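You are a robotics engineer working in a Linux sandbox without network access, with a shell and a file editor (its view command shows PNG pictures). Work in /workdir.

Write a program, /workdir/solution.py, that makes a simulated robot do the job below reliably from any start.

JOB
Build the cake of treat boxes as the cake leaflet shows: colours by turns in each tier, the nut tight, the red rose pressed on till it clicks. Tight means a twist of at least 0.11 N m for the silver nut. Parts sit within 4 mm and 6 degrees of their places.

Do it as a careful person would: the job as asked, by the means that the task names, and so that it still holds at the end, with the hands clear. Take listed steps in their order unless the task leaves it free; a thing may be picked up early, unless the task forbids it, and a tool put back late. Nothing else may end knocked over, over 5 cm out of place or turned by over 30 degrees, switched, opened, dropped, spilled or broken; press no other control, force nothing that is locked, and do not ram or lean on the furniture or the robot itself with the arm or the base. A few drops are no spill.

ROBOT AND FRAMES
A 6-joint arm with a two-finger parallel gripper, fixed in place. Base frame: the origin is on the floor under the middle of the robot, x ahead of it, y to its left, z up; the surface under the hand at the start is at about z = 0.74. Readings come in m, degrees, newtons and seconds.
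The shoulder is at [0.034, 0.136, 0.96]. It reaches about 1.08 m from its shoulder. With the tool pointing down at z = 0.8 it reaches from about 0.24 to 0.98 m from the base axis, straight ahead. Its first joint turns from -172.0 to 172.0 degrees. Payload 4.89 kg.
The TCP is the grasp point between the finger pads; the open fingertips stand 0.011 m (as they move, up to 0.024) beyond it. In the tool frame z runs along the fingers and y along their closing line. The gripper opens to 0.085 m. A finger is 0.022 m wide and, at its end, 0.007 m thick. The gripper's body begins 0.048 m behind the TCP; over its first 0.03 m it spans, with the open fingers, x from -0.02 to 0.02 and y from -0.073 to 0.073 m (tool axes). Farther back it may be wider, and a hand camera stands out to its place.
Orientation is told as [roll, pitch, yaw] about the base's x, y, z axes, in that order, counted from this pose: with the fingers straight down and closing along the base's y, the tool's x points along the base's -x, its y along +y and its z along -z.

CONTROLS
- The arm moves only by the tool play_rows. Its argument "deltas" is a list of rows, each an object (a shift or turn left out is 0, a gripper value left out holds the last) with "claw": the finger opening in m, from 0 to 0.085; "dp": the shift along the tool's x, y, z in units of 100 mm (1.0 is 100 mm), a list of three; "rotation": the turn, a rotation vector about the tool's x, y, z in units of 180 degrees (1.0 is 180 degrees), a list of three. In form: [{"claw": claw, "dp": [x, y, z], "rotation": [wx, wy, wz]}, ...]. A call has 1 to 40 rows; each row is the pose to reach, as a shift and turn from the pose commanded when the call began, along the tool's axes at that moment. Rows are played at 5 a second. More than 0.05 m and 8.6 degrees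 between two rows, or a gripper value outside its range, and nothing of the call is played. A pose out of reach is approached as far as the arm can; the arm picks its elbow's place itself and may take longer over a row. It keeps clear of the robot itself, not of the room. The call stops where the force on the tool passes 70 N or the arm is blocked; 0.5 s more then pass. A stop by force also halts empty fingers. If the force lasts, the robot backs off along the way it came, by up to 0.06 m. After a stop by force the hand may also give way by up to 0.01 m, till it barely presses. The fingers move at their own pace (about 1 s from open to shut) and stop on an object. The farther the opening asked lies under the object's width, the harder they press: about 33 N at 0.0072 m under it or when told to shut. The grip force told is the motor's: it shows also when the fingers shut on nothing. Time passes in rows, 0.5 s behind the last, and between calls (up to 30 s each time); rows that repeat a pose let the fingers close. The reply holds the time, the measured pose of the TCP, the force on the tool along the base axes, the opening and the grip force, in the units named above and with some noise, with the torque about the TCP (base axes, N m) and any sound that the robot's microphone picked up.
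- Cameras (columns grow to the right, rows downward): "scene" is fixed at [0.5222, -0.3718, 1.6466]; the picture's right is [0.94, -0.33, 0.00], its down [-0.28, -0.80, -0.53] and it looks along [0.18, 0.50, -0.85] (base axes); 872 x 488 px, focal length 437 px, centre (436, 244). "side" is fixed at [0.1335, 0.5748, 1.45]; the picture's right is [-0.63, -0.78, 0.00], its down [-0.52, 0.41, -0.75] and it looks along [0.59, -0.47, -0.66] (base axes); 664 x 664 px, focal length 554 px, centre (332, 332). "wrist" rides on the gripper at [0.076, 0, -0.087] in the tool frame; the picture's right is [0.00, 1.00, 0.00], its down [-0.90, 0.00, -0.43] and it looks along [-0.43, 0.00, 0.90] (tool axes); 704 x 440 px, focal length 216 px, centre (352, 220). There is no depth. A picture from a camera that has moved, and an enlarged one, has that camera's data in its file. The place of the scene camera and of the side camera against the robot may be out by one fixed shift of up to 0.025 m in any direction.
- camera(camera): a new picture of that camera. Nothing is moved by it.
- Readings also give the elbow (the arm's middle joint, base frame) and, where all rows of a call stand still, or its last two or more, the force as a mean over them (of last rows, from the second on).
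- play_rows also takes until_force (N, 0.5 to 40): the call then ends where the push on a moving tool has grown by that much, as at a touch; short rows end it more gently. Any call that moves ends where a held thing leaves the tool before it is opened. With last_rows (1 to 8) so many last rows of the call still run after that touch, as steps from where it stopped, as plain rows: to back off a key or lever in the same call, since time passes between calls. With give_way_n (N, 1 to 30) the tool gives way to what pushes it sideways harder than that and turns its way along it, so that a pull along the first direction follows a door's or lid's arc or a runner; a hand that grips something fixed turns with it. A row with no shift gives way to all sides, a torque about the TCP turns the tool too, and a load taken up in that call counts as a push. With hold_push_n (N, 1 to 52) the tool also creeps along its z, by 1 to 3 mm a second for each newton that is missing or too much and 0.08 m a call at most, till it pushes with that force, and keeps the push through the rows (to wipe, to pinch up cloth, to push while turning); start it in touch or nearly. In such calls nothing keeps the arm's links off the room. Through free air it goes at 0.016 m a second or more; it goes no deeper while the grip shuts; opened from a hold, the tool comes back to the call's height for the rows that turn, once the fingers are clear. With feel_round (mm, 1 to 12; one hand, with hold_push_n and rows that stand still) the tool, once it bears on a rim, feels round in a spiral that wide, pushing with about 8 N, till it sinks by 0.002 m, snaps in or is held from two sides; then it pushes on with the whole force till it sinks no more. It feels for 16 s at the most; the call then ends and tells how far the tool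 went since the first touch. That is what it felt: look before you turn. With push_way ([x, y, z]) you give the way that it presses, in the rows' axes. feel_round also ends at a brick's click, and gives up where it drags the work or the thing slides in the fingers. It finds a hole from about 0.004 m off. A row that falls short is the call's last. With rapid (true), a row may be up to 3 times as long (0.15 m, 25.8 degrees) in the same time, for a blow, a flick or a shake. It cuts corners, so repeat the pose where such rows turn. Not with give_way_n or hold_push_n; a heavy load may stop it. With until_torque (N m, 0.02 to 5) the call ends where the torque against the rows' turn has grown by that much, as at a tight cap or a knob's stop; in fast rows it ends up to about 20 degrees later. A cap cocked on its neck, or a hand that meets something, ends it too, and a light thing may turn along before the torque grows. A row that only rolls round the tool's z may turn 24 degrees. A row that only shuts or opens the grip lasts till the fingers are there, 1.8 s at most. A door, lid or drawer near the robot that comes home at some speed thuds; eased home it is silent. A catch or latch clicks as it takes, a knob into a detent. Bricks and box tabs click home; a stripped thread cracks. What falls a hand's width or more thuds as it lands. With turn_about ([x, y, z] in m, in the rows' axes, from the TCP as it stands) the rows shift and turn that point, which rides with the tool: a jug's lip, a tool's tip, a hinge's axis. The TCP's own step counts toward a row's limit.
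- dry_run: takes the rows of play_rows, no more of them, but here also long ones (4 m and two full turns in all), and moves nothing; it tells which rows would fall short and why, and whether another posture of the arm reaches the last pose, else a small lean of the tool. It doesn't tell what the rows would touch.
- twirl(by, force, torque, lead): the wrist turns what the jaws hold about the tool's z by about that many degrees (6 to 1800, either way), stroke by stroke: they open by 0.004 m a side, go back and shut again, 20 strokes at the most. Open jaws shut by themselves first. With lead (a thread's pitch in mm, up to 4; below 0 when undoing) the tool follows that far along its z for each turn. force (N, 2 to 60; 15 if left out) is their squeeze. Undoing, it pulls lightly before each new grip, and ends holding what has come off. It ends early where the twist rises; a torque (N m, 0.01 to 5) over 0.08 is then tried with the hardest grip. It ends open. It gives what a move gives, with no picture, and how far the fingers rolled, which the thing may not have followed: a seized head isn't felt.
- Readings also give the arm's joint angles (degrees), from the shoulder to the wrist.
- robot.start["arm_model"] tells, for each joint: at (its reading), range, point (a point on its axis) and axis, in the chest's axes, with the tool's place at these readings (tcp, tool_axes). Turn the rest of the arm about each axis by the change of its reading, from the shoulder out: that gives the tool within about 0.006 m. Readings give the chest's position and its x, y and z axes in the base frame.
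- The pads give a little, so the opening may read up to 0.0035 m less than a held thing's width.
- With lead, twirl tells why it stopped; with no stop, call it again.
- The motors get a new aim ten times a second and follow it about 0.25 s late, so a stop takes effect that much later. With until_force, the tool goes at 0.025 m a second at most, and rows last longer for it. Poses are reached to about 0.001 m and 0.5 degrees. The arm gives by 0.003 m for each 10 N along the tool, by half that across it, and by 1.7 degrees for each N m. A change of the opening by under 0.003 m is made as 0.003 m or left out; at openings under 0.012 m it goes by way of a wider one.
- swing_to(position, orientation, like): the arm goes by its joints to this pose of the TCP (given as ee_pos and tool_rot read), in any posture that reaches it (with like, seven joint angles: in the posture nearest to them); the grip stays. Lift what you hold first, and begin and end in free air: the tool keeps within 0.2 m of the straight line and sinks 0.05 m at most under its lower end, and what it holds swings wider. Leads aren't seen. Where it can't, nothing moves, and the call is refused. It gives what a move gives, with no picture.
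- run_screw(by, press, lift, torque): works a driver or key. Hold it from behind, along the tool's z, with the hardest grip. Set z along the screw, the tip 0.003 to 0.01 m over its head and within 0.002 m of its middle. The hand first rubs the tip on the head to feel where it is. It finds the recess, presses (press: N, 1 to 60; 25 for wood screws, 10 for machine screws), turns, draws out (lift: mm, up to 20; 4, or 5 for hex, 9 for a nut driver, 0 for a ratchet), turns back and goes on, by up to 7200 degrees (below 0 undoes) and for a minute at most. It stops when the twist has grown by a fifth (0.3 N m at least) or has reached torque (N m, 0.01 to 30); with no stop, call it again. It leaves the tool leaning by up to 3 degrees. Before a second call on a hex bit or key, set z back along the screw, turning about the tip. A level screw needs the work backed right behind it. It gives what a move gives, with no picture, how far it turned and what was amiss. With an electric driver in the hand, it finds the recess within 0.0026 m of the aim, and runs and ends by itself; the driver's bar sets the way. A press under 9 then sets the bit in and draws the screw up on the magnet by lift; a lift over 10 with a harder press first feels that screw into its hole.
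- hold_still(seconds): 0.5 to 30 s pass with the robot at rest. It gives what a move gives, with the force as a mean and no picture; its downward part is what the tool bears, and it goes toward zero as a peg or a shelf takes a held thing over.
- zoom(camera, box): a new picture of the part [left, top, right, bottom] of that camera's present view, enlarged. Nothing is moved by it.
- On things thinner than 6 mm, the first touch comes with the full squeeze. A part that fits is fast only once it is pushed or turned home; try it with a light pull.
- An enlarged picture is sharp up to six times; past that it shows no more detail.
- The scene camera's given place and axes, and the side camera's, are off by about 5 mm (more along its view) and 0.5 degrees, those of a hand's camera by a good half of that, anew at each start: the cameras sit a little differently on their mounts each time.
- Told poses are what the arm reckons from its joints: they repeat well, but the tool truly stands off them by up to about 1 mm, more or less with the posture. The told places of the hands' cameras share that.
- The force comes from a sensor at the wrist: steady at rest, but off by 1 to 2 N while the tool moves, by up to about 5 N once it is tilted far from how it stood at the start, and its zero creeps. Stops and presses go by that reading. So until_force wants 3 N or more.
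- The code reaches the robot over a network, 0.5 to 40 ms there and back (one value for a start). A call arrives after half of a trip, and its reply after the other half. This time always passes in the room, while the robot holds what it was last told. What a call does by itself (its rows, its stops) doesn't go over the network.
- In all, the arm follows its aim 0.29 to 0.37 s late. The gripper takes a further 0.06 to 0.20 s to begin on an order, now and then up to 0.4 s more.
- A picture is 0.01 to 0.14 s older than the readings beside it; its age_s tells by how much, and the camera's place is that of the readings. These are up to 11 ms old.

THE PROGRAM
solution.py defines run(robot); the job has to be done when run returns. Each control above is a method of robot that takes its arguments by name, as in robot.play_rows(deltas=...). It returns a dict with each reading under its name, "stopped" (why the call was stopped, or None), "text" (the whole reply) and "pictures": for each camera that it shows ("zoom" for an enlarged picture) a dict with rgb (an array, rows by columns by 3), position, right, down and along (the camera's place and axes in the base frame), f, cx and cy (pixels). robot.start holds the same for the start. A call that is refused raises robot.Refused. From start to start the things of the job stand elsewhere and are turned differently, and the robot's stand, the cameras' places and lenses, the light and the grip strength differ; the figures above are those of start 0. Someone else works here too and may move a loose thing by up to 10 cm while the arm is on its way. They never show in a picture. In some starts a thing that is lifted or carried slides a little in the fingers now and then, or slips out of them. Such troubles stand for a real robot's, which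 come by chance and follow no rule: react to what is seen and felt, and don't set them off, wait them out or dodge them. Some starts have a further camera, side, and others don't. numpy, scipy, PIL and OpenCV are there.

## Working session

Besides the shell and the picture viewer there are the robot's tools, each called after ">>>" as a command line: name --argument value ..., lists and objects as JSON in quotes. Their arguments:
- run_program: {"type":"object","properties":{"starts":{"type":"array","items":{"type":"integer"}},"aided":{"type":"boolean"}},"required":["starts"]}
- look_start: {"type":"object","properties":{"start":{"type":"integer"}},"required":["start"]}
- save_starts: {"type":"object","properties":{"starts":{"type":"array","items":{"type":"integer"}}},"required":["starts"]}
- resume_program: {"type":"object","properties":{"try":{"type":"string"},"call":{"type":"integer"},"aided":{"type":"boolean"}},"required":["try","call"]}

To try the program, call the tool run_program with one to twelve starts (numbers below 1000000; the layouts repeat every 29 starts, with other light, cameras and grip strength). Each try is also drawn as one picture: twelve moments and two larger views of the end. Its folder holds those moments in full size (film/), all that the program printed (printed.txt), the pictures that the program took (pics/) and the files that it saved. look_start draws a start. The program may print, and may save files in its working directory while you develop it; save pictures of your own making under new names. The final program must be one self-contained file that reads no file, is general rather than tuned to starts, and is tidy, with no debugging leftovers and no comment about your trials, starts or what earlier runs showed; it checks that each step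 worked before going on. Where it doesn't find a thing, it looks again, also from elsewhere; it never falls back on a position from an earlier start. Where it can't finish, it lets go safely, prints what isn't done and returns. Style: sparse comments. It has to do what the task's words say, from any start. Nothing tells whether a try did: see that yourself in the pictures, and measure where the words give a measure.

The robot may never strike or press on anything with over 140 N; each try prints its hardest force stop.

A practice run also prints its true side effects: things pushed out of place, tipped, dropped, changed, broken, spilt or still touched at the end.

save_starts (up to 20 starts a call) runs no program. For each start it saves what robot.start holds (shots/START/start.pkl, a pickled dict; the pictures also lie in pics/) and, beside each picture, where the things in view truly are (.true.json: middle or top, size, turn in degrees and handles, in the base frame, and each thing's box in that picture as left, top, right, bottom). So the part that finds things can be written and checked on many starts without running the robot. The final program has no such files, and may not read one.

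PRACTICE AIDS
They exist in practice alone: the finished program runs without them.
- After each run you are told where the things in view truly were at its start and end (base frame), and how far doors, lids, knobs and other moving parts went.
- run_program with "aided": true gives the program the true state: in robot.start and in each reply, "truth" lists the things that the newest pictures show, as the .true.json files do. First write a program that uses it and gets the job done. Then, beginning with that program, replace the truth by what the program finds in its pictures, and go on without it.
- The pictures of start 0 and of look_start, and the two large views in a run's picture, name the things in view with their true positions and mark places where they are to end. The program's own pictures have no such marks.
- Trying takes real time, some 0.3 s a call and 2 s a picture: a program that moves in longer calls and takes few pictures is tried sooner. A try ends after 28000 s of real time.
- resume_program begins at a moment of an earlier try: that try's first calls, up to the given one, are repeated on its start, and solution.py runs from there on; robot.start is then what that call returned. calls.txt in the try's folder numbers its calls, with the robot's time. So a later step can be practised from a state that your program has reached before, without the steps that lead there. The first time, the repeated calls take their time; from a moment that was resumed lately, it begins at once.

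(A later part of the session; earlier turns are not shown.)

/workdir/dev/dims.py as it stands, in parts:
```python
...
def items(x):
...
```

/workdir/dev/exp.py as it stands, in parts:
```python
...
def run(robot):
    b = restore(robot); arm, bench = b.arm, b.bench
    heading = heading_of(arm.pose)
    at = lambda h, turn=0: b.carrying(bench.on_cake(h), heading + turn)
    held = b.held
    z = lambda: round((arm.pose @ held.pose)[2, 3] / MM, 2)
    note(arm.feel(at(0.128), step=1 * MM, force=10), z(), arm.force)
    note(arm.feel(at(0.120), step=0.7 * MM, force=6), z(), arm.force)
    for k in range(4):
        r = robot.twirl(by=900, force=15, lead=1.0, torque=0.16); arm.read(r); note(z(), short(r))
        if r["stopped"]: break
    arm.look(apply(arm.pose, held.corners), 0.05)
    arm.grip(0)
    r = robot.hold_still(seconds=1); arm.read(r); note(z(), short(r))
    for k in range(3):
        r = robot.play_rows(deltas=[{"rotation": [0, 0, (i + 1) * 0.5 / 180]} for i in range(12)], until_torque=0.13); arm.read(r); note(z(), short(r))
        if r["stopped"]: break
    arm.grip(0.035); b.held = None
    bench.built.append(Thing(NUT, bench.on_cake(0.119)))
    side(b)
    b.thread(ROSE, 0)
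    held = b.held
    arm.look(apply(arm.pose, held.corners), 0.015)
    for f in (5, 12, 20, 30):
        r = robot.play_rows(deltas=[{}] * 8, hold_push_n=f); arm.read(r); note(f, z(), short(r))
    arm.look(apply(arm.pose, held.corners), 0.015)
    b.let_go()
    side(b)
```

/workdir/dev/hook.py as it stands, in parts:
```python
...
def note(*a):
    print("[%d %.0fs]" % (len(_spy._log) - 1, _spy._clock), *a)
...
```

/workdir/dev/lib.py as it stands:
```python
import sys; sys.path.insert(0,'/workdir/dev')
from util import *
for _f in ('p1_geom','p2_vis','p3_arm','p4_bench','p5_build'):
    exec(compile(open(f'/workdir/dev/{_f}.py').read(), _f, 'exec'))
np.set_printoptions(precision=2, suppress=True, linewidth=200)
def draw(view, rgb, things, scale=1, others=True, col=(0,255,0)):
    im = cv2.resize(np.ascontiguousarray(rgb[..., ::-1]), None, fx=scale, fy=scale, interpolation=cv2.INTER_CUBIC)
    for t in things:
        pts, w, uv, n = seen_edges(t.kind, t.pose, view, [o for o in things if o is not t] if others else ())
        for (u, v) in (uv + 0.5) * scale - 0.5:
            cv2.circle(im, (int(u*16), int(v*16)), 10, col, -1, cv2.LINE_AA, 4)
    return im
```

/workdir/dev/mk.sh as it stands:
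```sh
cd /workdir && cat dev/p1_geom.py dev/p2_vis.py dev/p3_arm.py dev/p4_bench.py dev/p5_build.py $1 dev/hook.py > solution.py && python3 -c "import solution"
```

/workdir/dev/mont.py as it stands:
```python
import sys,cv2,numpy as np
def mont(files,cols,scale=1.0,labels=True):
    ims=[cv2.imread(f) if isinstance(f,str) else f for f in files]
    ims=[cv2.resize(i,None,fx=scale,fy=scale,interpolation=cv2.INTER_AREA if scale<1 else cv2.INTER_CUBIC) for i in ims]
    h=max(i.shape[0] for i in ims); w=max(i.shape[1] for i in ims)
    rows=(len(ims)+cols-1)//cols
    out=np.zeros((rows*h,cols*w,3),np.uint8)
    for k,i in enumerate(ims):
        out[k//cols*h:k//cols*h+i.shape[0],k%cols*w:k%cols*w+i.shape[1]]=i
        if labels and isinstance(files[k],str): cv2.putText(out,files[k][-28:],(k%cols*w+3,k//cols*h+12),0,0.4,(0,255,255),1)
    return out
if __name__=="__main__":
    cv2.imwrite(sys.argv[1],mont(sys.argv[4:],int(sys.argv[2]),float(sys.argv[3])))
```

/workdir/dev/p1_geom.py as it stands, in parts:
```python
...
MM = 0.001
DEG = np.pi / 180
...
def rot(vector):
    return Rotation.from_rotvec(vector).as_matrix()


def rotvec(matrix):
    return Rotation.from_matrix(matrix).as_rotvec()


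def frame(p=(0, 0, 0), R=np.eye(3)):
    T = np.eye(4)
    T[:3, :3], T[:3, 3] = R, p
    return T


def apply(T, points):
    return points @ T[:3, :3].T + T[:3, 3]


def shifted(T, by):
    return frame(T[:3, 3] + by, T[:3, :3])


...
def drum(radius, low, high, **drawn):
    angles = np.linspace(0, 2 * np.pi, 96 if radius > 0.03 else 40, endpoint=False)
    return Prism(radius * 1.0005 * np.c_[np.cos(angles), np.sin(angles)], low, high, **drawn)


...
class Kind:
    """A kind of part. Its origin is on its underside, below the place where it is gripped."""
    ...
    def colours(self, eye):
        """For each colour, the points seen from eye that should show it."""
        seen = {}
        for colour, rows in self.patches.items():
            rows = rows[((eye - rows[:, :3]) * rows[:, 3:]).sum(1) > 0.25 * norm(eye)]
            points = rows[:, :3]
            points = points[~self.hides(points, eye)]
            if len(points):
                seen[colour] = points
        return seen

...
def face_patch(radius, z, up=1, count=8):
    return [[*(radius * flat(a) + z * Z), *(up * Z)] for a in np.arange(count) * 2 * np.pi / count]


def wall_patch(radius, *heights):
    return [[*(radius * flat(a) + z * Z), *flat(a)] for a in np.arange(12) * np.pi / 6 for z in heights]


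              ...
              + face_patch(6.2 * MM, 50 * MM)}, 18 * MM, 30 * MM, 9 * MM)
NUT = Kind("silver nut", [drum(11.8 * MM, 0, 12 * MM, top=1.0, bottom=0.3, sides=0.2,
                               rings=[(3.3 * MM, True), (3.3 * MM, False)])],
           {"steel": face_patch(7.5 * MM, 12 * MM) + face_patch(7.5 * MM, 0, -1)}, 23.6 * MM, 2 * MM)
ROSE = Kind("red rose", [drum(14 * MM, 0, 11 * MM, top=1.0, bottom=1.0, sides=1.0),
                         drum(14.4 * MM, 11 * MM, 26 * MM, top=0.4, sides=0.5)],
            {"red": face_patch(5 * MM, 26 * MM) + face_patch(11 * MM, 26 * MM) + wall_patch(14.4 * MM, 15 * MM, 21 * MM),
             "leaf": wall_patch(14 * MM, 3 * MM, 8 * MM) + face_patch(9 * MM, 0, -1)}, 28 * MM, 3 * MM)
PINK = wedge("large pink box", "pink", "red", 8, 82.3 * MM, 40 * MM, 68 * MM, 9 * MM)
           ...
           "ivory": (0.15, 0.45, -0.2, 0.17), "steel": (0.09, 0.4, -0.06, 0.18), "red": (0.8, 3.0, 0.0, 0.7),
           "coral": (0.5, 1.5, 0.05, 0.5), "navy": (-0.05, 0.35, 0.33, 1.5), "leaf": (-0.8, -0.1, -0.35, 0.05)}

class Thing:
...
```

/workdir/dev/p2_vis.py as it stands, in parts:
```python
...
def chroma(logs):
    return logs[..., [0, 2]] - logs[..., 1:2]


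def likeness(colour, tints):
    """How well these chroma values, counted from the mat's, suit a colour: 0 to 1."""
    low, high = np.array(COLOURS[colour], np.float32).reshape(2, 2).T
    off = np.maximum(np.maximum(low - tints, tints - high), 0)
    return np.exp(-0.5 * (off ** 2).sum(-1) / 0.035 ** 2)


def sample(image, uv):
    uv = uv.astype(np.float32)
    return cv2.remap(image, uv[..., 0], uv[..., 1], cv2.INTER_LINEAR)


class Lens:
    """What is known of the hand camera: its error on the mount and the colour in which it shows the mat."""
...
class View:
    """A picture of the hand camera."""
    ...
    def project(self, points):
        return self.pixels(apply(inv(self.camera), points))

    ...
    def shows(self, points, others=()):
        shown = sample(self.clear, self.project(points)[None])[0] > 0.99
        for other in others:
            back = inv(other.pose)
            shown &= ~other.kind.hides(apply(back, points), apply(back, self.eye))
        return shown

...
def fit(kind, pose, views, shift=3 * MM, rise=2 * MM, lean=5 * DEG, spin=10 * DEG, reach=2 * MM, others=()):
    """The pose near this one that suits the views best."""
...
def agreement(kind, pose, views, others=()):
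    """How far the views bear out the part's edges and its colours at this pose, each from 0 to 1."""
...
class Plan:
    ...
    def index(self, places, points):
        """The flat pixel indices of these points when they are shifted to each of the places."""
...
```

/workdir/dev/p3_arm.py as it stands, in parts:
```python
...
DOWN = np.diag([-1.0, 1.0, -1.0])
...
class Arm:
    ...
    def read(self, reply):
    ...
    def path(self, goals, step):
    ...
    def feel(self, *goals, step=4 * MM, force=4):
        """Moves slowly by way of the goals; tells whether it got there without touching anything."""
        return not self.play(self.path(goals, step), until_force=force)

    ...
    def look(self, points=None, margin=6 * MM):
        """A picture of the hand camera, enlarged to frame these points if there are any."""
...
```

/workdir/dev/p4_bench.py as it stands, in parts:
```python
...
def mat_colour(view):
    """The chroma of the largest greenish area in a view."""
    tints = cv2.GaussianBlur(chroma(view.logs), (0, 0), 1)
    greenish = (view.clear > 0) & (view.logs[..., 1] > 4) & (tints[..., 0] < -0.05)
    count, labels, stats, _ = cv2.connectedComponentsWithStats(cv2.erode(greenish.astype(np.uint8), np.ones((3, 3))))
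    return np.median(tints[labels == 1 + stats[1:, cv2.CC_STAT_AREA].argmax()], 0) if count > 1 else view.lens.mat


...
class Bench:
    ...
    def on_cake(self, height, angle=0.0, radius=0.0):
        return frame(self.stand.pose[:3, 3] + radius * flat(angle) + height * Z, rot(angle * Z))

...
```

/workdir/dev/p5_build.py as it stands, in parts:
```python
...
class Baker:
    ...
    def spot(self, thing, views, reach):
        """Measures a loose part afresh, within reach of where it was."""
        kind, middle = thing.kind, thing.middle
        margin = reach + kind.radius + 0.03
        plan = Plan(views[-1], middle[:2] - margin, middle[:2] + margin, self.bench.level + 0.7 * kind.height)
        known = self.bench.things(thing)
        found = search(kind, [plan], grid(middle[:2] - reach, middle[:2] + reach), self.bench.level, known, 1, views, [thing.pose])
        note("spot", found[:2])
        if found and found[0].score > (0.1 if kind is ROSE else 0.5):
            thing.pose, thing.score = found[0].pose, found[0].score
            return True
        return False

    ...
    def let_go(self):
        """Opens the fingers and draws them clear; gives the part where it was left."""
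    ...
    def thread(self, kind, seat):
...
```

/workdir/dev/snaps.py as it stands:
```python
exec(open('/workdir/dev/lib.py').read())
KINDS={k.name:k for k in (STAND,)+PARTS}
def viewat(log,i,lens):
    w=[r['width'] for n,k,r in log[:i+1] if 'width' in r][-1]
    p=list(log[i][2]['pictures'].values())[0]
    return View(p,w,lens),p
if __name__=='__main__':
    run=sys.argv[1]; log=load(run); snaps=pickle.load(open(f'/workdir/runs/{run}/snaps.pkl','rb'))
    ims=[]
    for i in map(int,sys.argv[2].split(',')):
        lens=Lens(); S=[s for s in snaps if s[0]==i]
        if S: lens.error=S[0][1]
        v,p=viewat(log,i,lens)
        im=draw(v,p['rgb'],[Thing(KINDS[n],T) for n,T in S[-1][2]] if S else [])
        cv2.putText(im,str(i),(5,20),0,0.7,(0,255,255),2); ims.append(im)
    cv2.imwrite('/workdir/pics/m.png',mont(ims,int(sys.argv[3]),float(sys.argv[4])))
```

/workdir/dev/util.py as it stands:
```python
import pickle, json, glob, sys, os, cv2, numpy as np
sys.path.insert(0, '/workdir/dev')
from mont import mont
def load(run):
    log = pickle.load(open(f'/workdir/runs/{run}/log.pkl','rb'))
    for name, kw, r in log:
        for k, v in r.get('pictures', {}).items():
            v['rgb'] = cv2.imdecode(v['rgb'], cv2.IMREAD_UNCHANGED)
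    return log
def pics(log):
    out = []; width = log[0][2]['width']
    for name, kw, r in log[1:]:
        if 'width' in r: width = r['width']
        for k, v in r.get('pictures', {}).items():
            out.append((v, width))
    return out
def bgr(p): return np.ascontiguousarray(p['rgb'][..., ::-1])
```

View /workdir/pics/m.png

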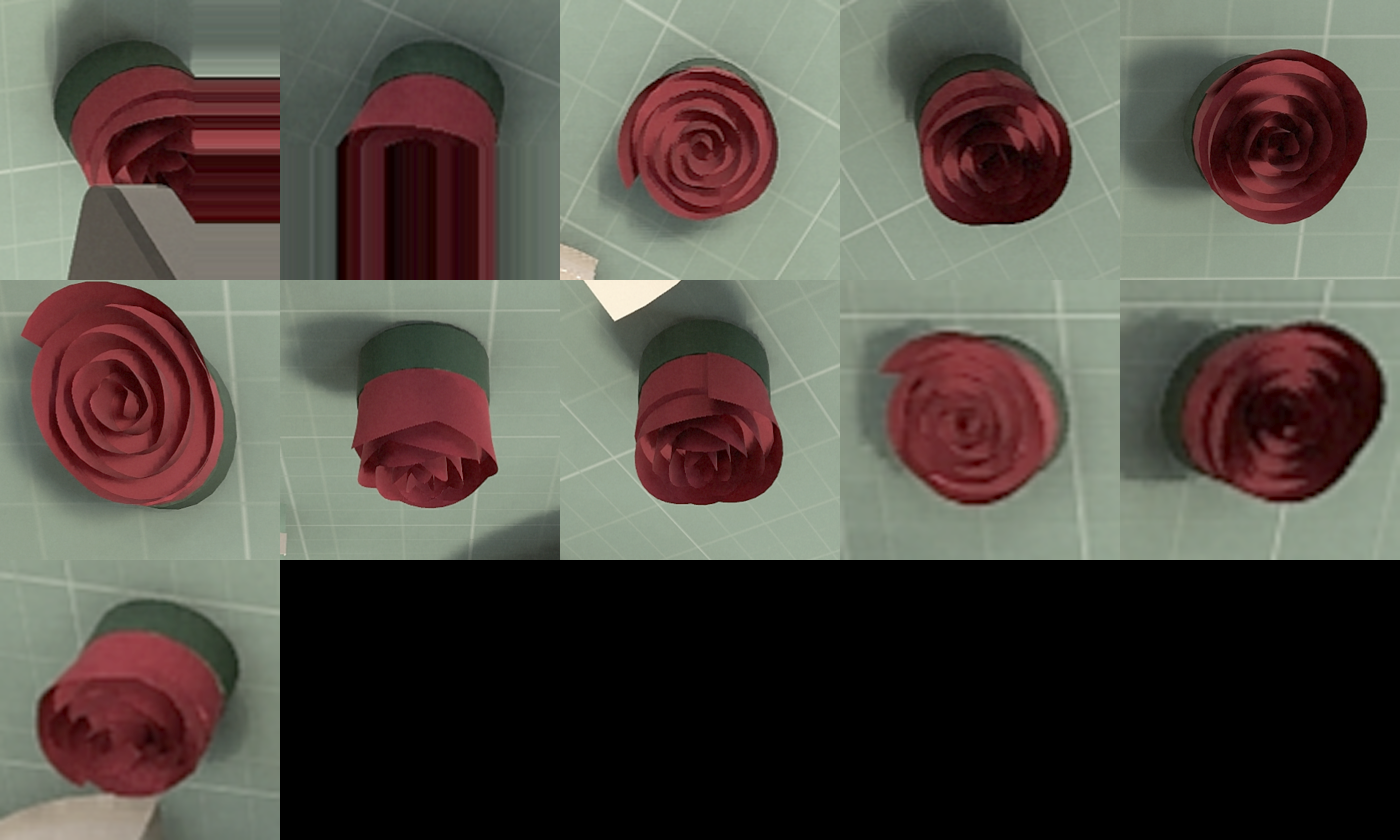

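```bash
cd /workdir && cat > /tmp/rose2.py <<'EOF'
exec(open('/workdir/dev/lib.py').read())
def mk(r=14,h=11,R=14,H=27,w=0.15):
    return Kind("red rose", [drum(r * MM, 0, h * MM, top=1.0, bottom=1.0, sides=1.0),
                         drum(R * MM, h * MM, H * MM, top=w, sides=w)],
            {"red": face_patch(5 * MM, H * MM) + face_patch(10 * MM, H * MM) + wall_patch(R * MM, 15 * MM, 21 * MM),
             "leaf": wall_patch(r * MM, 3 * MM, 8 * MM) + face_patch(9 * MM, 0, -1)}, 28 * MM, 3 * MM)
snaps=pickle.load(open('/workdir/runs/008_start0/snaps.pkl','rb'))
lens=Lens(); lens.error=snaps[0][1]
log=load('008_start0'); P=pics(log); lens.mat=mat_colour(View(P[0][0],0.085,lens))
V=[(View(p,w,lens),p) for p,w in P[1:9]]
L=pickle.load(open(f'/workdir/runs/004_start0/log.pkl','rb'))+pickle.load(open(f'/workdir/runs/003_start0/log.pkl','rb'))
V+=[(View(e['pic'],0.085,lens),e['pic']) for e in L]
c=np.array([0.6052,0.0265,0.75])
V=[(v,p) for v,p in V if v.shows(c[None]+[0,0,0.005])[0] and v.f/norm(c-v.eye)>900]
for a in (dict(),dict(r=13.5),dict(r=14.5),dict(h=10),dict(h=12)):
    K=mk(**a); pose=fit(K,frame(c),[v for v,p in V],rise=0.1*MM,lean=1e-4)
    print(a,pose[:3,3]/MM, np.array([agreement(K,pose,[v])[0] for v,p in V]))
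K=mk(); pose=fit(K,frame(c),[v for v,p in V],rise=0.1*MM,lean=1e-4)
ims=[]
for v,p in V:
    for col,sp in K.colours(apply(inv(pose),v.eye)).items():
        t=chroma(sample(v.logs,v.project(apply(pose,sp))[None])[0])-lens.mat
        print(col,np.percentile(t,[10,50,90],axis=0).T.ravel(),'%.2f'%likeness(col,t).mean(),end=' | ')
    print()
    uv=v.project(c[None]+[0,0,0.014])[0]; s=v.f/norm(c-v.eye)*0.03; k=140/s
    im=draw(v,p['rgb'],[Thing(K,pose)],k); ims.append(cv2.getRectSubPix(im,(280,280),tuple(map(float,(uv+.5)*k))))
cv2.imwrite('/workdir/pics/m.png',(255*(mont(ims[:10],5,1)/255.)**0.7).astype(np.uint8)); print(len(ims))
EOF
python3 /tmp/rose2.py
```

```text
{} [605.44  26.51 749.97] [0.73 0.8  0.8  0.74 0.85 0.89 0.82 0.81 0.84 0.85 0.8  0.82 0.84 0.77 0.79 0.81 0.82 0.94 0.91 0.76 0.82]
{'r': 13.5} [605.47  26.68 749.54] [0.79 0.54 0.69 0.82 0.77 0.68 0.91 0.72 0.6  0.79 0.8  0.8  0.78 0.81 0.74 0.68 0.77 0.71 0.81 0.64 0.6 ]
{'r': 14.5} [605.53  26.35 750.37] [0.65 0.77 0.74 0.56 0.77 0.71 0.61 0.7  0.7  0.71 0.59 0.67 0.68 0.6  0.67 0.74 0.7  0.56 0.72 0.62 0.47]
{'h': 10} [605.44  26.44 750.19] [0.73 0.83 0.87 0.73 0.89 0.89 0.78 0.69 0.88 0.84 0.72 0.78 0.81 0.72 0.8  0.85 0.82 0.77 0.79 0.75 0.72]
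{'h': 12} [605.41  26.55 749.82] [0.75 0.76 0.67 0.75 0.71 0.89 0.86 0.7  0.75 0.81 0.79 0.76 0.78 0.73 0.76 0.72 0.7  0.73 0.75 0.78 0.83]
red [1.03 1.15 1.23 0.17 0.2  0.23] 0.95 | leaf [-0.    0.06  0.12 -0.05 -0.05 -0.04] 0.03 | 
red [0.93 1.11 1.26 0.13 0.2  0.25] 1.00 | leaf [-0.01  0.17  0.39 -0.12 -0.08 -0.05] 0.01 | 
red [1.13 1.19 1.27 0.19 0.24 0.27] 1.00 | leaf [-0.12 -0.1  -0.06 -0.14 -0.1  -0.08] 0.86 | 
red [0.98 1.12 1.23 0.18 0.21 0.23] 0.98 | leaf [-0.06 -0.01  0.07 -0.1  -0.09 -0.08] 0.24 | 
red [1.07 1.19 1.25 0.25 0.31 0.34] 1.00 | leaf [-0.17 -0.13 -0.08 -0.11 -0.08 -0.04] 0.93 | 
red [0.87 1.14 1.26 0.15 0.2  0.26] 1.00 | 
red [1.11 1.19 1.54 0.18 0.23 0.25] 1.00 | 
red [1.09 1.19 1.43 0.22 0.28 0.32] 1.00 | leaf [-0.19 -0.15 -0.09 -0.13 -0.08 -0.05] 0.98 | 
red [1.13 1.26 1.45 0.19 0.26 0.33] 1.00 | leaf [-0.14 -0.11 -0.06 -0.16 -0.12 -0.06] 0.88 | 
red [1.01 1.13 1.26 0.24 0.3  0.37] 1.00 | leaf [-0.17 -0.12 -0.08 -0.07 -0.05 -0.02] 0.93 | 
red [1.03 1.12 1.25 0.23 0.29 0.37] 1.00 | leaf [-0.15 -0.12 -0.05 -0.06 -0.04 -0.01] 0.85 | 
red [1.03 1.11 1.22 0.22 0.3  0.35] 1.00 | leaf [-0.15 -0.13 -0.07 -0.07 -0.05 -0.03] 0.88 | 
red [1.06 1.13 1.29 0.25 0.31 0.38] 1.00 | leaf [-0.14 -0.11 -0.05 -0.07 -0.04 -0.02] 0.83 | 
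red [1.03 1.15 1.28 0.24 0.31 0.37] 1.00 | leaf [-0.15 -0.13 -0.09 -0.06 -0.06 -0.01] 0.97 | 
red [0.98 1.18 1.25 0.15 0.21 0.25] 1.00 | leaf [-0.14 -0.08  0.   -0.15 -0.12 -0.07] 0.70 | 
red [0.24 1.14 1.27 0.08 0.21 0.26] 0.81 | leaf [-0.11 -0.04  0.12 -0.13 -0.1  -0.06] 0.48 | 
red [0.27 1.13 1.26 0.09 0.21 0.26] 0.84 | leaf [-0.11 -0.09 -0.01 -0.14 -0.12 -0.06] 0.70 | 
red [0.12 1.13 1.34 0.07 0.2  0.28] 0.67 | leaf [-0.18 -0.14 -0.12 -0.15 -0.13 -0.1 ] 1.00 | 
red [0.12 0.12 1.19 0.16 0.16 0.34] 0.33 | leaf [-0.19 -0.17 -0.13 -0.08 -0.05 -0.03] 1.00 | 
red [0.99 1.17 1.38 0.16 0.21 0.26] 1.00 | 
red [0.95 1.18 1.29 0.17 0.22 0.27] 0.97 | leaf [-0.1  -0.07 -0.02 -0.11 -0.1  -0.09] 0.61 | 
21
```

View /workdir/pics/m.png

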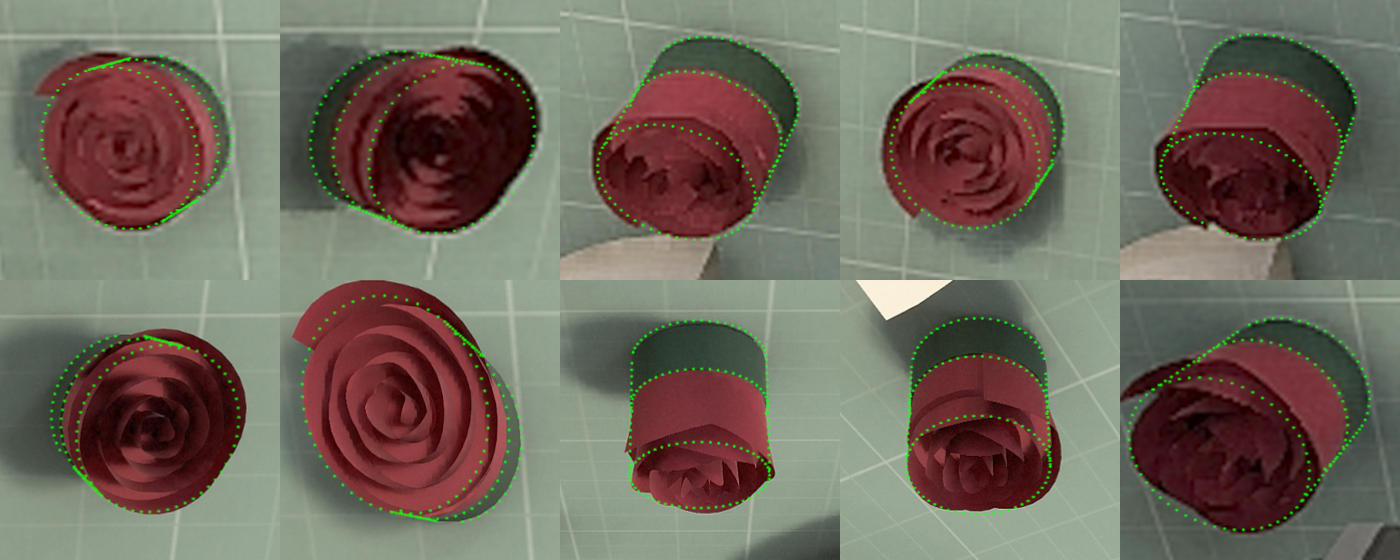

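```bash
cd /workdir && tail -3 runs/010_start0/calls.txt; python3 - <<'EOF'
p=open('dev/p1_geom.py').read()
p=p.replace("drum(14.4 * MM, 11 * MM, 26 * MM, top=0.4, sides=0.5)]","drum(14.2 * MM, 11 * MM, 28 * MM, top=0.15, sides=0.15)]")
p=p.replace('face_patch(5 * MM, 26 * MM) + face_patch(11 * MM, 26 * MM) + wall_patch(14.4 * MM, 15 * MM, 21 * MM)','face_patch(5 * MM, 28 * MM) + face_patch(10 * MM, 28 * MM) + wall_patch(14.2 * MM, 15 * MM, 21 * MM)')
p=p.replace('wall_patch(14 * MM, 3 * MM, 8 * MM)','wall_patch(14 * MM, 3 * MM, 6 * MM)').replace('"leaf": (-0.8, -0.1, -0.35, 0.05)','"leaf": (-0.8, 0.0, -0.35, 0.02)')
p=p.replace(".sum(1) > 0.25 * norm(eye)]",".sum(1) > 0.35 * norm(eye)]")
p=p.replace('''drum(11.8 * MM, 0, 12 * MM, top=1.0, bottom=0.3, sides=0.2,
                               rings=[(3.3 * MM, True), (3.3 * MM, False)])]''','''drum(11.8 * MM, 2 * MM, 12 * MM, top=1.0, bottom=0.3, sides=0.2, rings=[(3.3 * MM, True)]),
                          drum(6 * MM, 0, 2 * MM)]''')
open('dev/p1_geom.py','w').write(p)
p=open('dev/exp.py').read()
a=p.index('    heading = heading_of'); b=p.index('    b.thread(ROSE')
p=p[:a]+'''    b.held = None
    bench.built.append(Thing(NUT, bench.on_cake(0.119)))
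    bench.loose = [Thing(ROSE, frame([0.605, 0.0265, 0.75]))]
    z = lambda: round((arm.pose @ held.pose)[2, 3] / MM, 2)
'''+p[b:]
open('dev/exp.py','w').write(p)
EOF
sh dev/mk.sh "dev/res_nut.py dev/exp.py"; python3 dev/snaps.py 010_start0 6,13 2 1
```

```text
322 700.0 s play_rows
323 700.1 s zoom
324 701.4 s play_rows
```

View /workdir/pics/m.png

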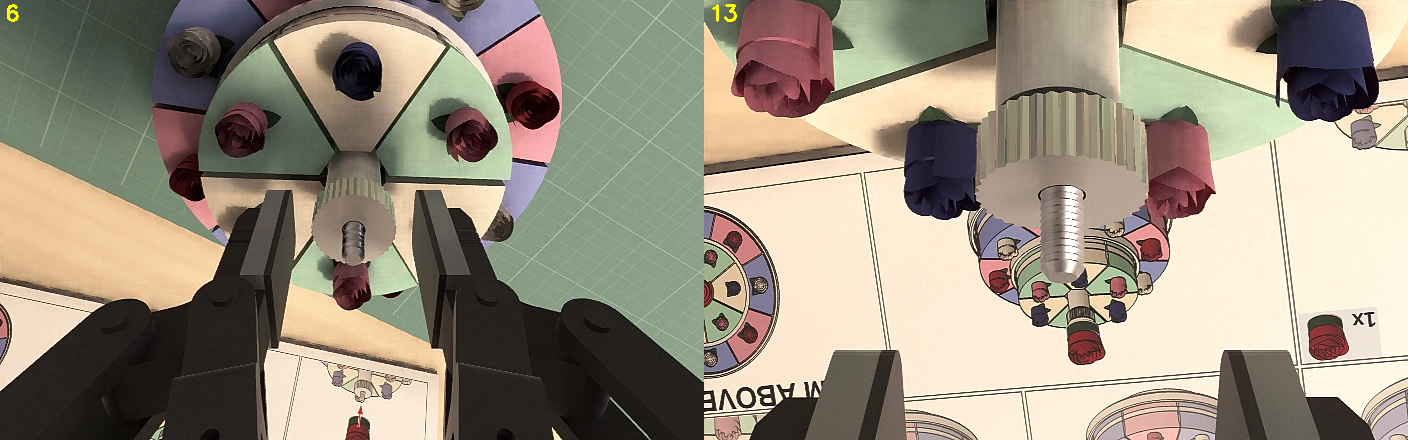

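>>> resume_program --try "010_start0" --call 324

```text
start 0: the program ran to its end; ended at 711 s after 6 calls; force stops 0; side effects: none; picture: runs/011_start0/film.png
truly, at the start (base frame, m): cake column middle [0.586, 0.489, 0.771], turned 150.0 degrees; small cake plate middle [0.832, -0.075, 0.775], turned -81.0 degrees; large blue wedge box middle [0.828, 0.293, 0.777], turned -173.0 degrees; large pink wedge box middle [0.724, 0.291, 0.777], turned 171.0 degrees; large blue wedge box middle [0.62, 0.292, 0.777], turned -177.0 degrees; large pink wedge box middle [0.828, 0.383, 0.777], turned 176.0 degrees; large blue wedge box middle [0.724, 0.385, 0.777], turned -170.0 degrees; large pink wedge box middle [0.577, 0.396, 0.777], turned 31.0 degrees; large blue wedge box middle [0.828, 0.475, 0.777], turned 171.0 degrees; large pink wedge box middle [0.724, 0.476, 0.777], turned -177.0 degrees; small green wedge box middle [0.69, -0.035, 0.772], turned -173.0 degrees; small cream wedge box middle [0.671, -0.106, 0.772], turned 163.0 degrees; small green wedge box middle [0.721, -0.211, 0.772], turned 83.0 degrees; small cream wedge box middle [0.583, -0.039, 0.772], turned 118.0 degrees; small green wedge box middle [0.543, -0.157, 0.772], turned 63.0 degrees; small cream wedge box middle [0.647, -0.226, 0.772], turned -61.0 degrees
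truly, at the end (base frame, m): small cake plate middle [0.747, 0.13, 0.844], turned -66.0 degrees; large blue wedge box middle [0.747, 0.177, 0.803], turned 90.0 degrees; large pink wedge box middle [0.781, 0.163, 0.803], turned 45.0 degrees; large blue wedge box middle [0.7, 0.13, 0.803], turned 180.0 degrees; large pink wedge box middle [0.714, 0.163, 0.803], turned 135.0 degrees; large blue wedge box middle [0.747, 0.083, 0.803], turned -90.0 degrees; large pink wedge box middle [0.714, 0.097, 0.803], turned -136.0 degrees; large blue wedge box middle [0.794, 0.13, 0.803], turned 0.0 degrees; large pink wedge box middle [0.78, 0.097, 0.803], turned -45.0 degrees; small green wedge box middle [0.775, 0.146, 0.844], turned 30.0 degrees; small cream wedge box middle [0.72, 0.114, 0.844], turned -150.0 degrees; small green wedge box middle [0.747, 0.098, 0.844], turned -90.0 degrees; small cream wedge box middle [0.748, 0.161, 0.844], turned 90.0 degrees; small green wedge box middle [0.719, 0.146, 0.844], turned 150.0 degrees; small cream wedge box middle [0.775, 0.114, 0.844], turned -30.0 degrees; silver nut middle [0.747, 0.13, 0.875], turned 16.0 degrees
```

```bash
cd /workdir; d=$(ls -d runs/011*); cat $d/out.txt | cut -c1-420
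```

```text
[2 704s] spot [<red rose [604.3  27.3 750. ] yaw 1 tilt 0 s 0.98>]
[4 707s] spot [<red rose [604.4  27.3 750. ] yaw 7 tilt 0 s 0.47>]
[5 710s] at grasp [0.13 0.5  0.21] [-0.06  0.29 -0.24] [ 0.  -0.2  0.5]
[6 711s] gripped 0.0204 [ 0.2 -0.2  0.4]
Traceback (most recent call last):
  File "solution.py", line 1172, in run
    _run(_spy)
    ~~~~^^^^^^
  File "solution.py", line 1129, in run
    b.thread(ROSE, 0)
    ~~~~~~~~^^^^^^^^^
  File "solution.py", line 1060, in thread
    self.fetch(kind, None)
    ~~~~~~~~~~^^^^^^^^^^^^
  File "solution.py", line 1004, in fetch
    self.pick(thing, goal)
    ~~~~~~~~~^^^^^^^^^^^^^
  File "solution.py", line 980, in pick
    raise Trouble(f"the {kind.name} is not between the fingers")
<run_path>.Trouble: the red rose is not between the fingers

[6 711s] end, cpu 0
```

```bash
cd /workdir && python3 - <<'EOF'
import sys; sys.path.insert(0,'/workdir/dev')
from util import *
log=load('011_start0')
for n,k,r in log[3:]:
    if 'width' in r: print(n, r['ee_pos'], r['width'], r['gripper_force'], r['stopped'], str(k)[:80])
f=cv2.imread('/workdir/runs/011_start0/film.png')
P=pics(log)
cv2.imwrite('/workdir/pics/m.png', mont([bgr(p) for p,w in P]+[f[600:,640:]],3,0.66))
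EOF
```

```text
play_rows [0.6039, 0.027, 0.8139] 0.04 0.2 None {'deltas': [{'dp': [0.0, -2.7755575615628914e-16, 0.0], 'rotation': [-6.70230036
play_rows [0.604, 0.0273, 0.777] 0.04 0.1 None {'deltas': [{'dp': [-7.773026756807688e-05, 6.840305001920566e-05, 0.03891165571
play_rows [0.6041, 0.0272, 0.777] 0.0204 0.0 None {'deltas': [{'claw': 0.0205}]}
```

View /workdir/pics/m.png

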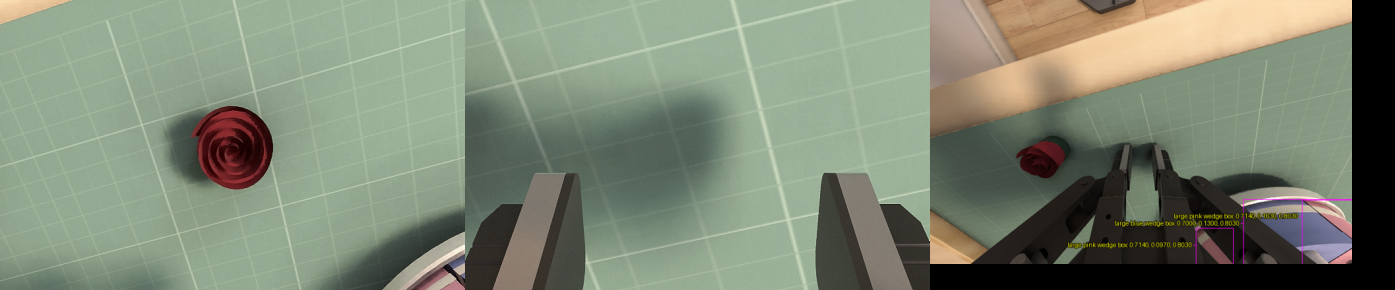

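```bash
cd /workdir && cat > /tmp/trk.py <<'EOF'
exec(open('/workdir/dev/lib.py').read())
log=load('008_start0')
def P(r): return frame(r["ee_pos"], Rotation.from_euler("xyz", r["tool_rot"], degrees=True).as_matrix() @ DOWN)
aim=P(log[0][2]); E=[]; seg=0
for i,(n,k,r) in enumerate(log[1:312],1):
    if n!='play_rows': continue
    d=k['deltas'][-1]; aim=aim@frame(np.array(d.get('dp',[0,0,0]))/10, rot(np.array(d.get('rotation',[0,0,0]))*np.pi))
    m=P(r)
    if r['stopped']: aim=m; seg+=1; continue
    E.append(np.r_[i,seg,(m-aim)[:3,3]/MM,rotvec(m[:3,:3]@aim[:3,:3].T)/DEG,len(k['deltas']),'until_force' in k])
E=np.array(E); S=E[E[:,1]==3]
print(S[:25]); print('mean',S[:,2:8].mean(0),'sd',S[:,2:8].std(0))
A=S[:,2:8]-S[:,2:8].mean(0); print('lag1',(A[1:]*A[:-1]).mean(0)/A.var(0))
EOF
python3 /tmp/trk.py
```

```text
[[ 72.     3.     0.     0.     0.     0.     0.     0.     1.     0.  ]
 [ 73.     3.    -0.51   0.     0.     0.     0.     0.     3.     0.  ]
 [ 75.     3.    -0.9    0.04   1.17   0.28   0.05  -0.03  16.     0.  ]
 [ 77.     3.    -0.24   0.84   0.85   0.51   0.02  -0.15   6.     0.  ]
 [ 79.     3.    -0.57   0.69   1.42   0.58   0.06  -0.19   9.     1.  ]
 [ 80.     3.    -0.57   0.69   1.62   0.25   0.19  -0.19   1.     0.  ]
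 [ 81.     3.    -0.82   0.69   0.72   0.19   0.27  -0.2    4.     0.  ]
 [ 83.     3.    -0.95   0.23  -0.4    0.22  -0.1    0.19  11.     0.  ]
 [ 86.     3.    -0.8    0.25   0.3    0.32   0.19   0.2    3.     0.  ]
 [ 87.     3.    -0.44   0.83   0.31   0.27  -0.04   0.14  12.     1.  ]
 [ 88.     3.    -0.57   0.71   0.35   0.22  -0.28   0.08   7.     1.  ]
 [ 89.     3.    -0.47   0.61   0.35   0.37   0.21   0.08   1.     0.  ]
 [ 90.     3.    -1.09   0.56   0.45   0.37   0.21   0.08   3.     0.  ]
 [ 92.     3.    -0.6    0.94   0.7    0.2    0.    -0.01  11.     0.  ]
 [ 94.     3.    -0.62   1.12   0.77   0.06  -0.21  -0.08   7.     0.  ]
 [ 96.     3.    -1.24   0.6    1.06   0.16   0.04  -0.17   9.     1.  ]
 [ 97.     3.    -0.34   0.2    1.26   0.16   0.04  -0.17   1.     0.  ]
 [ 98.     3.    -0.83   1.23   0.66   0.16   0.04  -0.17   4.     0.  ]
 [100.     3.    -1.28   0.47  -0.19   0.02   0.03   0.13  26.     0.  ]
 [103.     3.    -0.96   0.38  -0.02   0.26  -0.15  -0.08   3.     0.  ]
 [104.     3.    -0.47   0.62  -0.14   0.19  -0.09   0.06  12.     1.  ]
 [105.     3.    -0.78   1.01   0.03   0.11  -0.16   0.21   7.     1.  ]
 [106.     3.    -0.68   0.91   0.03   0.29   0.25   0.21   1.     0.  ]
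 [107.     3.    -0.87   0.77  -0.47   0.29   0.25   0.21   3.     0.  ]
 [109.     3.    -0.68   0.66   1.37   0.14  -0.03  -0.12  13.     0.  ]]
mean [-0.89  0.29 -0.05  0.27  0.05 -0.05] sd [0.38 0.39 0.85 0.14 0.13 0.14]
lag1 [0.49 0.56 0.71 0.22 0.24 0.36]
```

```bash
cd /workdir && python3 - <<'EOF'
p=open('dev/p5_build.py').read()
p=p.replace("if found and found[0].score > (0.1 if kind is ROSE else 0.5):","if found and np.prod(agreement(kind, found[0].pose, views[-1:], known)) > 0.45:")
open('dev/p5_build.py','w').write(p)
p=open('dev/exp.py').read()
p=p.replace("    b.thread(ROSE, 0)\n","""    for k in range(3):
        try:
            b.thread(ROSE, 0); break
        except Trouble as e:
            note(e)
""")
p=p.replace("    arm.look(apply(arm.pose, held.corners), 0.015)\n    b.let_go()","""    arm.look(apply(arm.pose, held.corners), 0.015)
    note(arm.feel(shifted(arm.pose, 0.012 * Z), step=0.5 * MM, force=36), z(), arm.force)
    b.let_go()""".replace("force=36","force=40").replace("0.012","0.009"))
open('dev/exp.py','w').write(p)
EOF
sh dev/mk.sh "dev/res_nut.py dev/exp.py"
```

```text
(no output)
```

>>> resume_program --try "010_start0" --call 324

```text
start 0: the program ran to its end; ended at 751 s after 34 calls; force stops 0; side effects: none; picture: runs/012_start0/film.png
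truly, at the start (base frame, m): cake column middle [0.586, 0.489, 0.771], turned 150.0 degrees; small cake plate middle [0.832, -0.075, 0.775], turned -81.0 degrees; large blue wedge box middle [0.828, 0.293, 0.777], turned -173.0 degrees; large pink wedge box middle [0.724, 0.291, 0.777], turned 171.0 degrees; large blue wedge box middle [0.62, 0.292, 0.777], turned -177.0 degrees; large pink wedge box middle [0.828, 0.383, 0.777], turned 176.0 degrees; large blue wedge box middle [0.724, 0.385, 0.777], turned -170.0 degrees; large pink wedge box middle [0.577, 0.396, 0.777], turned 31.0 degrees; large blue wedge box middle [0.828, 0.475, 0.777], turned 171.0 degrees; large pink wedge box middle [0.724, 0.476, 0.777], turned -177.0 degrees; small green wedge box middle [0.69, -0.035, 0.772], turned -173.0 degrees; small cream wedge box middle [0.671, -0.106, 0.772], turned 163.0 degrees; small green wedge box middle [0.721, -0.211, 0.772], turned 83.0 degrees; small cream wedge box middle [0.583, -0.039, 0.772], turned 118.0 degrees; small green wedge box middle [0.543, -0.157, 0.772], turned 63.0 degrees; small cream wedge box middle [0.647, -0.226, 0.772], turned -61.0 degrees
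truly, at the end (base frame, m): small cake plate middle [0.747, 0.13, 0.844], turned -66.0 degrees; large blue wedge box middle [0.748, 0.177, 0.803], turned 90.0 degrees; large pink wedge box middle [0.781, 0.163, 0.803], turned 45.0 degrees; large blue wedge box middle [0.7, 0.13, 0.803], turned 180.0 degrees; large pink wedge box middle [0.714, 0.163, 0.803], turned 135.0 degrees; large blue wedge box middle [0.747, 0.083, 0.803], turned -90.0 degrees; large pink wedge box middle [0.714, 0.097, 0.803], turned -136.0 degrees; large blue wedge box middle [0.795, 0.13, 0.803], turned 0.0 degrees; large pink wedge box middle [0.781, 0.097, 0.803], turned -45.0 degrees; small green wedge box middle [0.775, 0.146, 0.844], turned 30.0 degrees; small cream wedge box middle [0.72, 0.114, 0.844], turned -150.0 degrees; small green wedge box middle [0.747, 0.098, 0.844], turned -90.0 degrees; small cream wedge box middle [0.748, 0.161, 0.844], turned 90.0 degrees; small green wedge box middle [0.719, 0.146, 0.844], turned 150.0 degrees; small cream wedge box middle [0.775, 0.114, 0.844], turned -30.0 degrees; silver nut middle [0.748, 0.13, 0.875], turned 16.0 degrees
```

```bash
cd /workdir; d=$(ls -d runs/012*); cat $d/out.txt | cut -c1-320
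```

```text
[2 704s] spot [<red rose [604.4  27.3 750. ] yaw 1 tilt 0 s 0.97>]
[4 707s] spot [<red rose [604.4  27.3 750. ] yaw 7 tilt 0 s 0.46>]
[4 707s] the red rose has moved
[6 709s] spot [<red rose [601.7  26.2 750. ] yaw 1 tilt 0 s 0.01>]
[8 711s] spot [<red rose [579.  -55.6 749.9] yaw 0 tilt 0 s 0.88>, <red rose [600.8  27.1 750. ] yaw 2 tilt 0 s 0.01>]
[10 713s] spot [<red rose [578.6 -53.8 749.9] yaw -0 tilt 0 s 0.94>]
[12 715s] spot [<red rose [578.9 -55.6 750. ] yaw 2 tilt 0 s 0.91>]
[13 719s] at grasp [-0.2   0.48 -0.07] [ 0.04  0.09 -0.02] [ 0.  -0.2  0.3]
[14 720s] gripped 0.0304 [ 0.2 -0.3  0.5]
[16 721s] inspect red rose [ 0.31 -0.14  0.  ] [ 0.16 -0.37 -0.14] [0.96 1.02]
[18 726s] inspect red rose [ 0.07  0.01 -0.02] [ 0.14 -0.25  0.12] [0.96 1.02]
[19 726s] stand [0.19 0.18] [0.94 0.  ]
[20 727s] over rod [-0.5  -0.11  0.33] [ 0.16 -0.03  0.  ] [ 0.  -0.5  0.3]
[21 729s] entered True 0.8898254079634292 [ 0.1 -0.3  0.1]
[23 732s] 5 886.53 ee_pos: [0.7486, 0.1306, 0.9138] tool_rot: [-0.4, 0.5, -0.4] contact_force: [-0.9, -0.7, 4.6] mean force: [-0.76, -0.64, 3.86] moment: [0.12, -0.01, 0.01] width: 0.0304 gripper_force: 29.4
[24 734s] 12 886.33 ee_pos: [0.7488, 0.1305, 0.9136] tool_rot: [-0.4, 0.4, -0.4] contact_force: [-2.7, -0.6, 12.2] mean force: [-2.47, -0.81, 11.24] moment: [0.1, 0.04, 0.02] width: 0.0304 gripper_force: 28.6
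[25 736s] SOUND heard: snap
[25 736s] 20 885.43 ee_pos: [0.7482, 0.1304, 0.9127] tool_rot: [-0.2, 0.2, -0.4] contact_force: [-5.4, -0.5, 20.2] mean force: [-4.9, -0.74, 18.44] moment: [0.16, 0.07, -0.02] width: 0.0304 gripper_force: 28.9 heard: snap
[26 739s] 30 885.23 ee_pos: [0.7485, 0.1304, 0.9125] tool_rot: [-0.4, 0.1, -0.4] contact_force: [-7.4, -0.4, 29.8] mean force: [-7.22, -0.49, 28.61] moment: [0.05, 0.13, -0.02] width: 0.0304 gripper_force: 28.8
[28 743s] True 885.23 [-3.8 -0.5 12. ]
[34 751s] end, cpu 1
```

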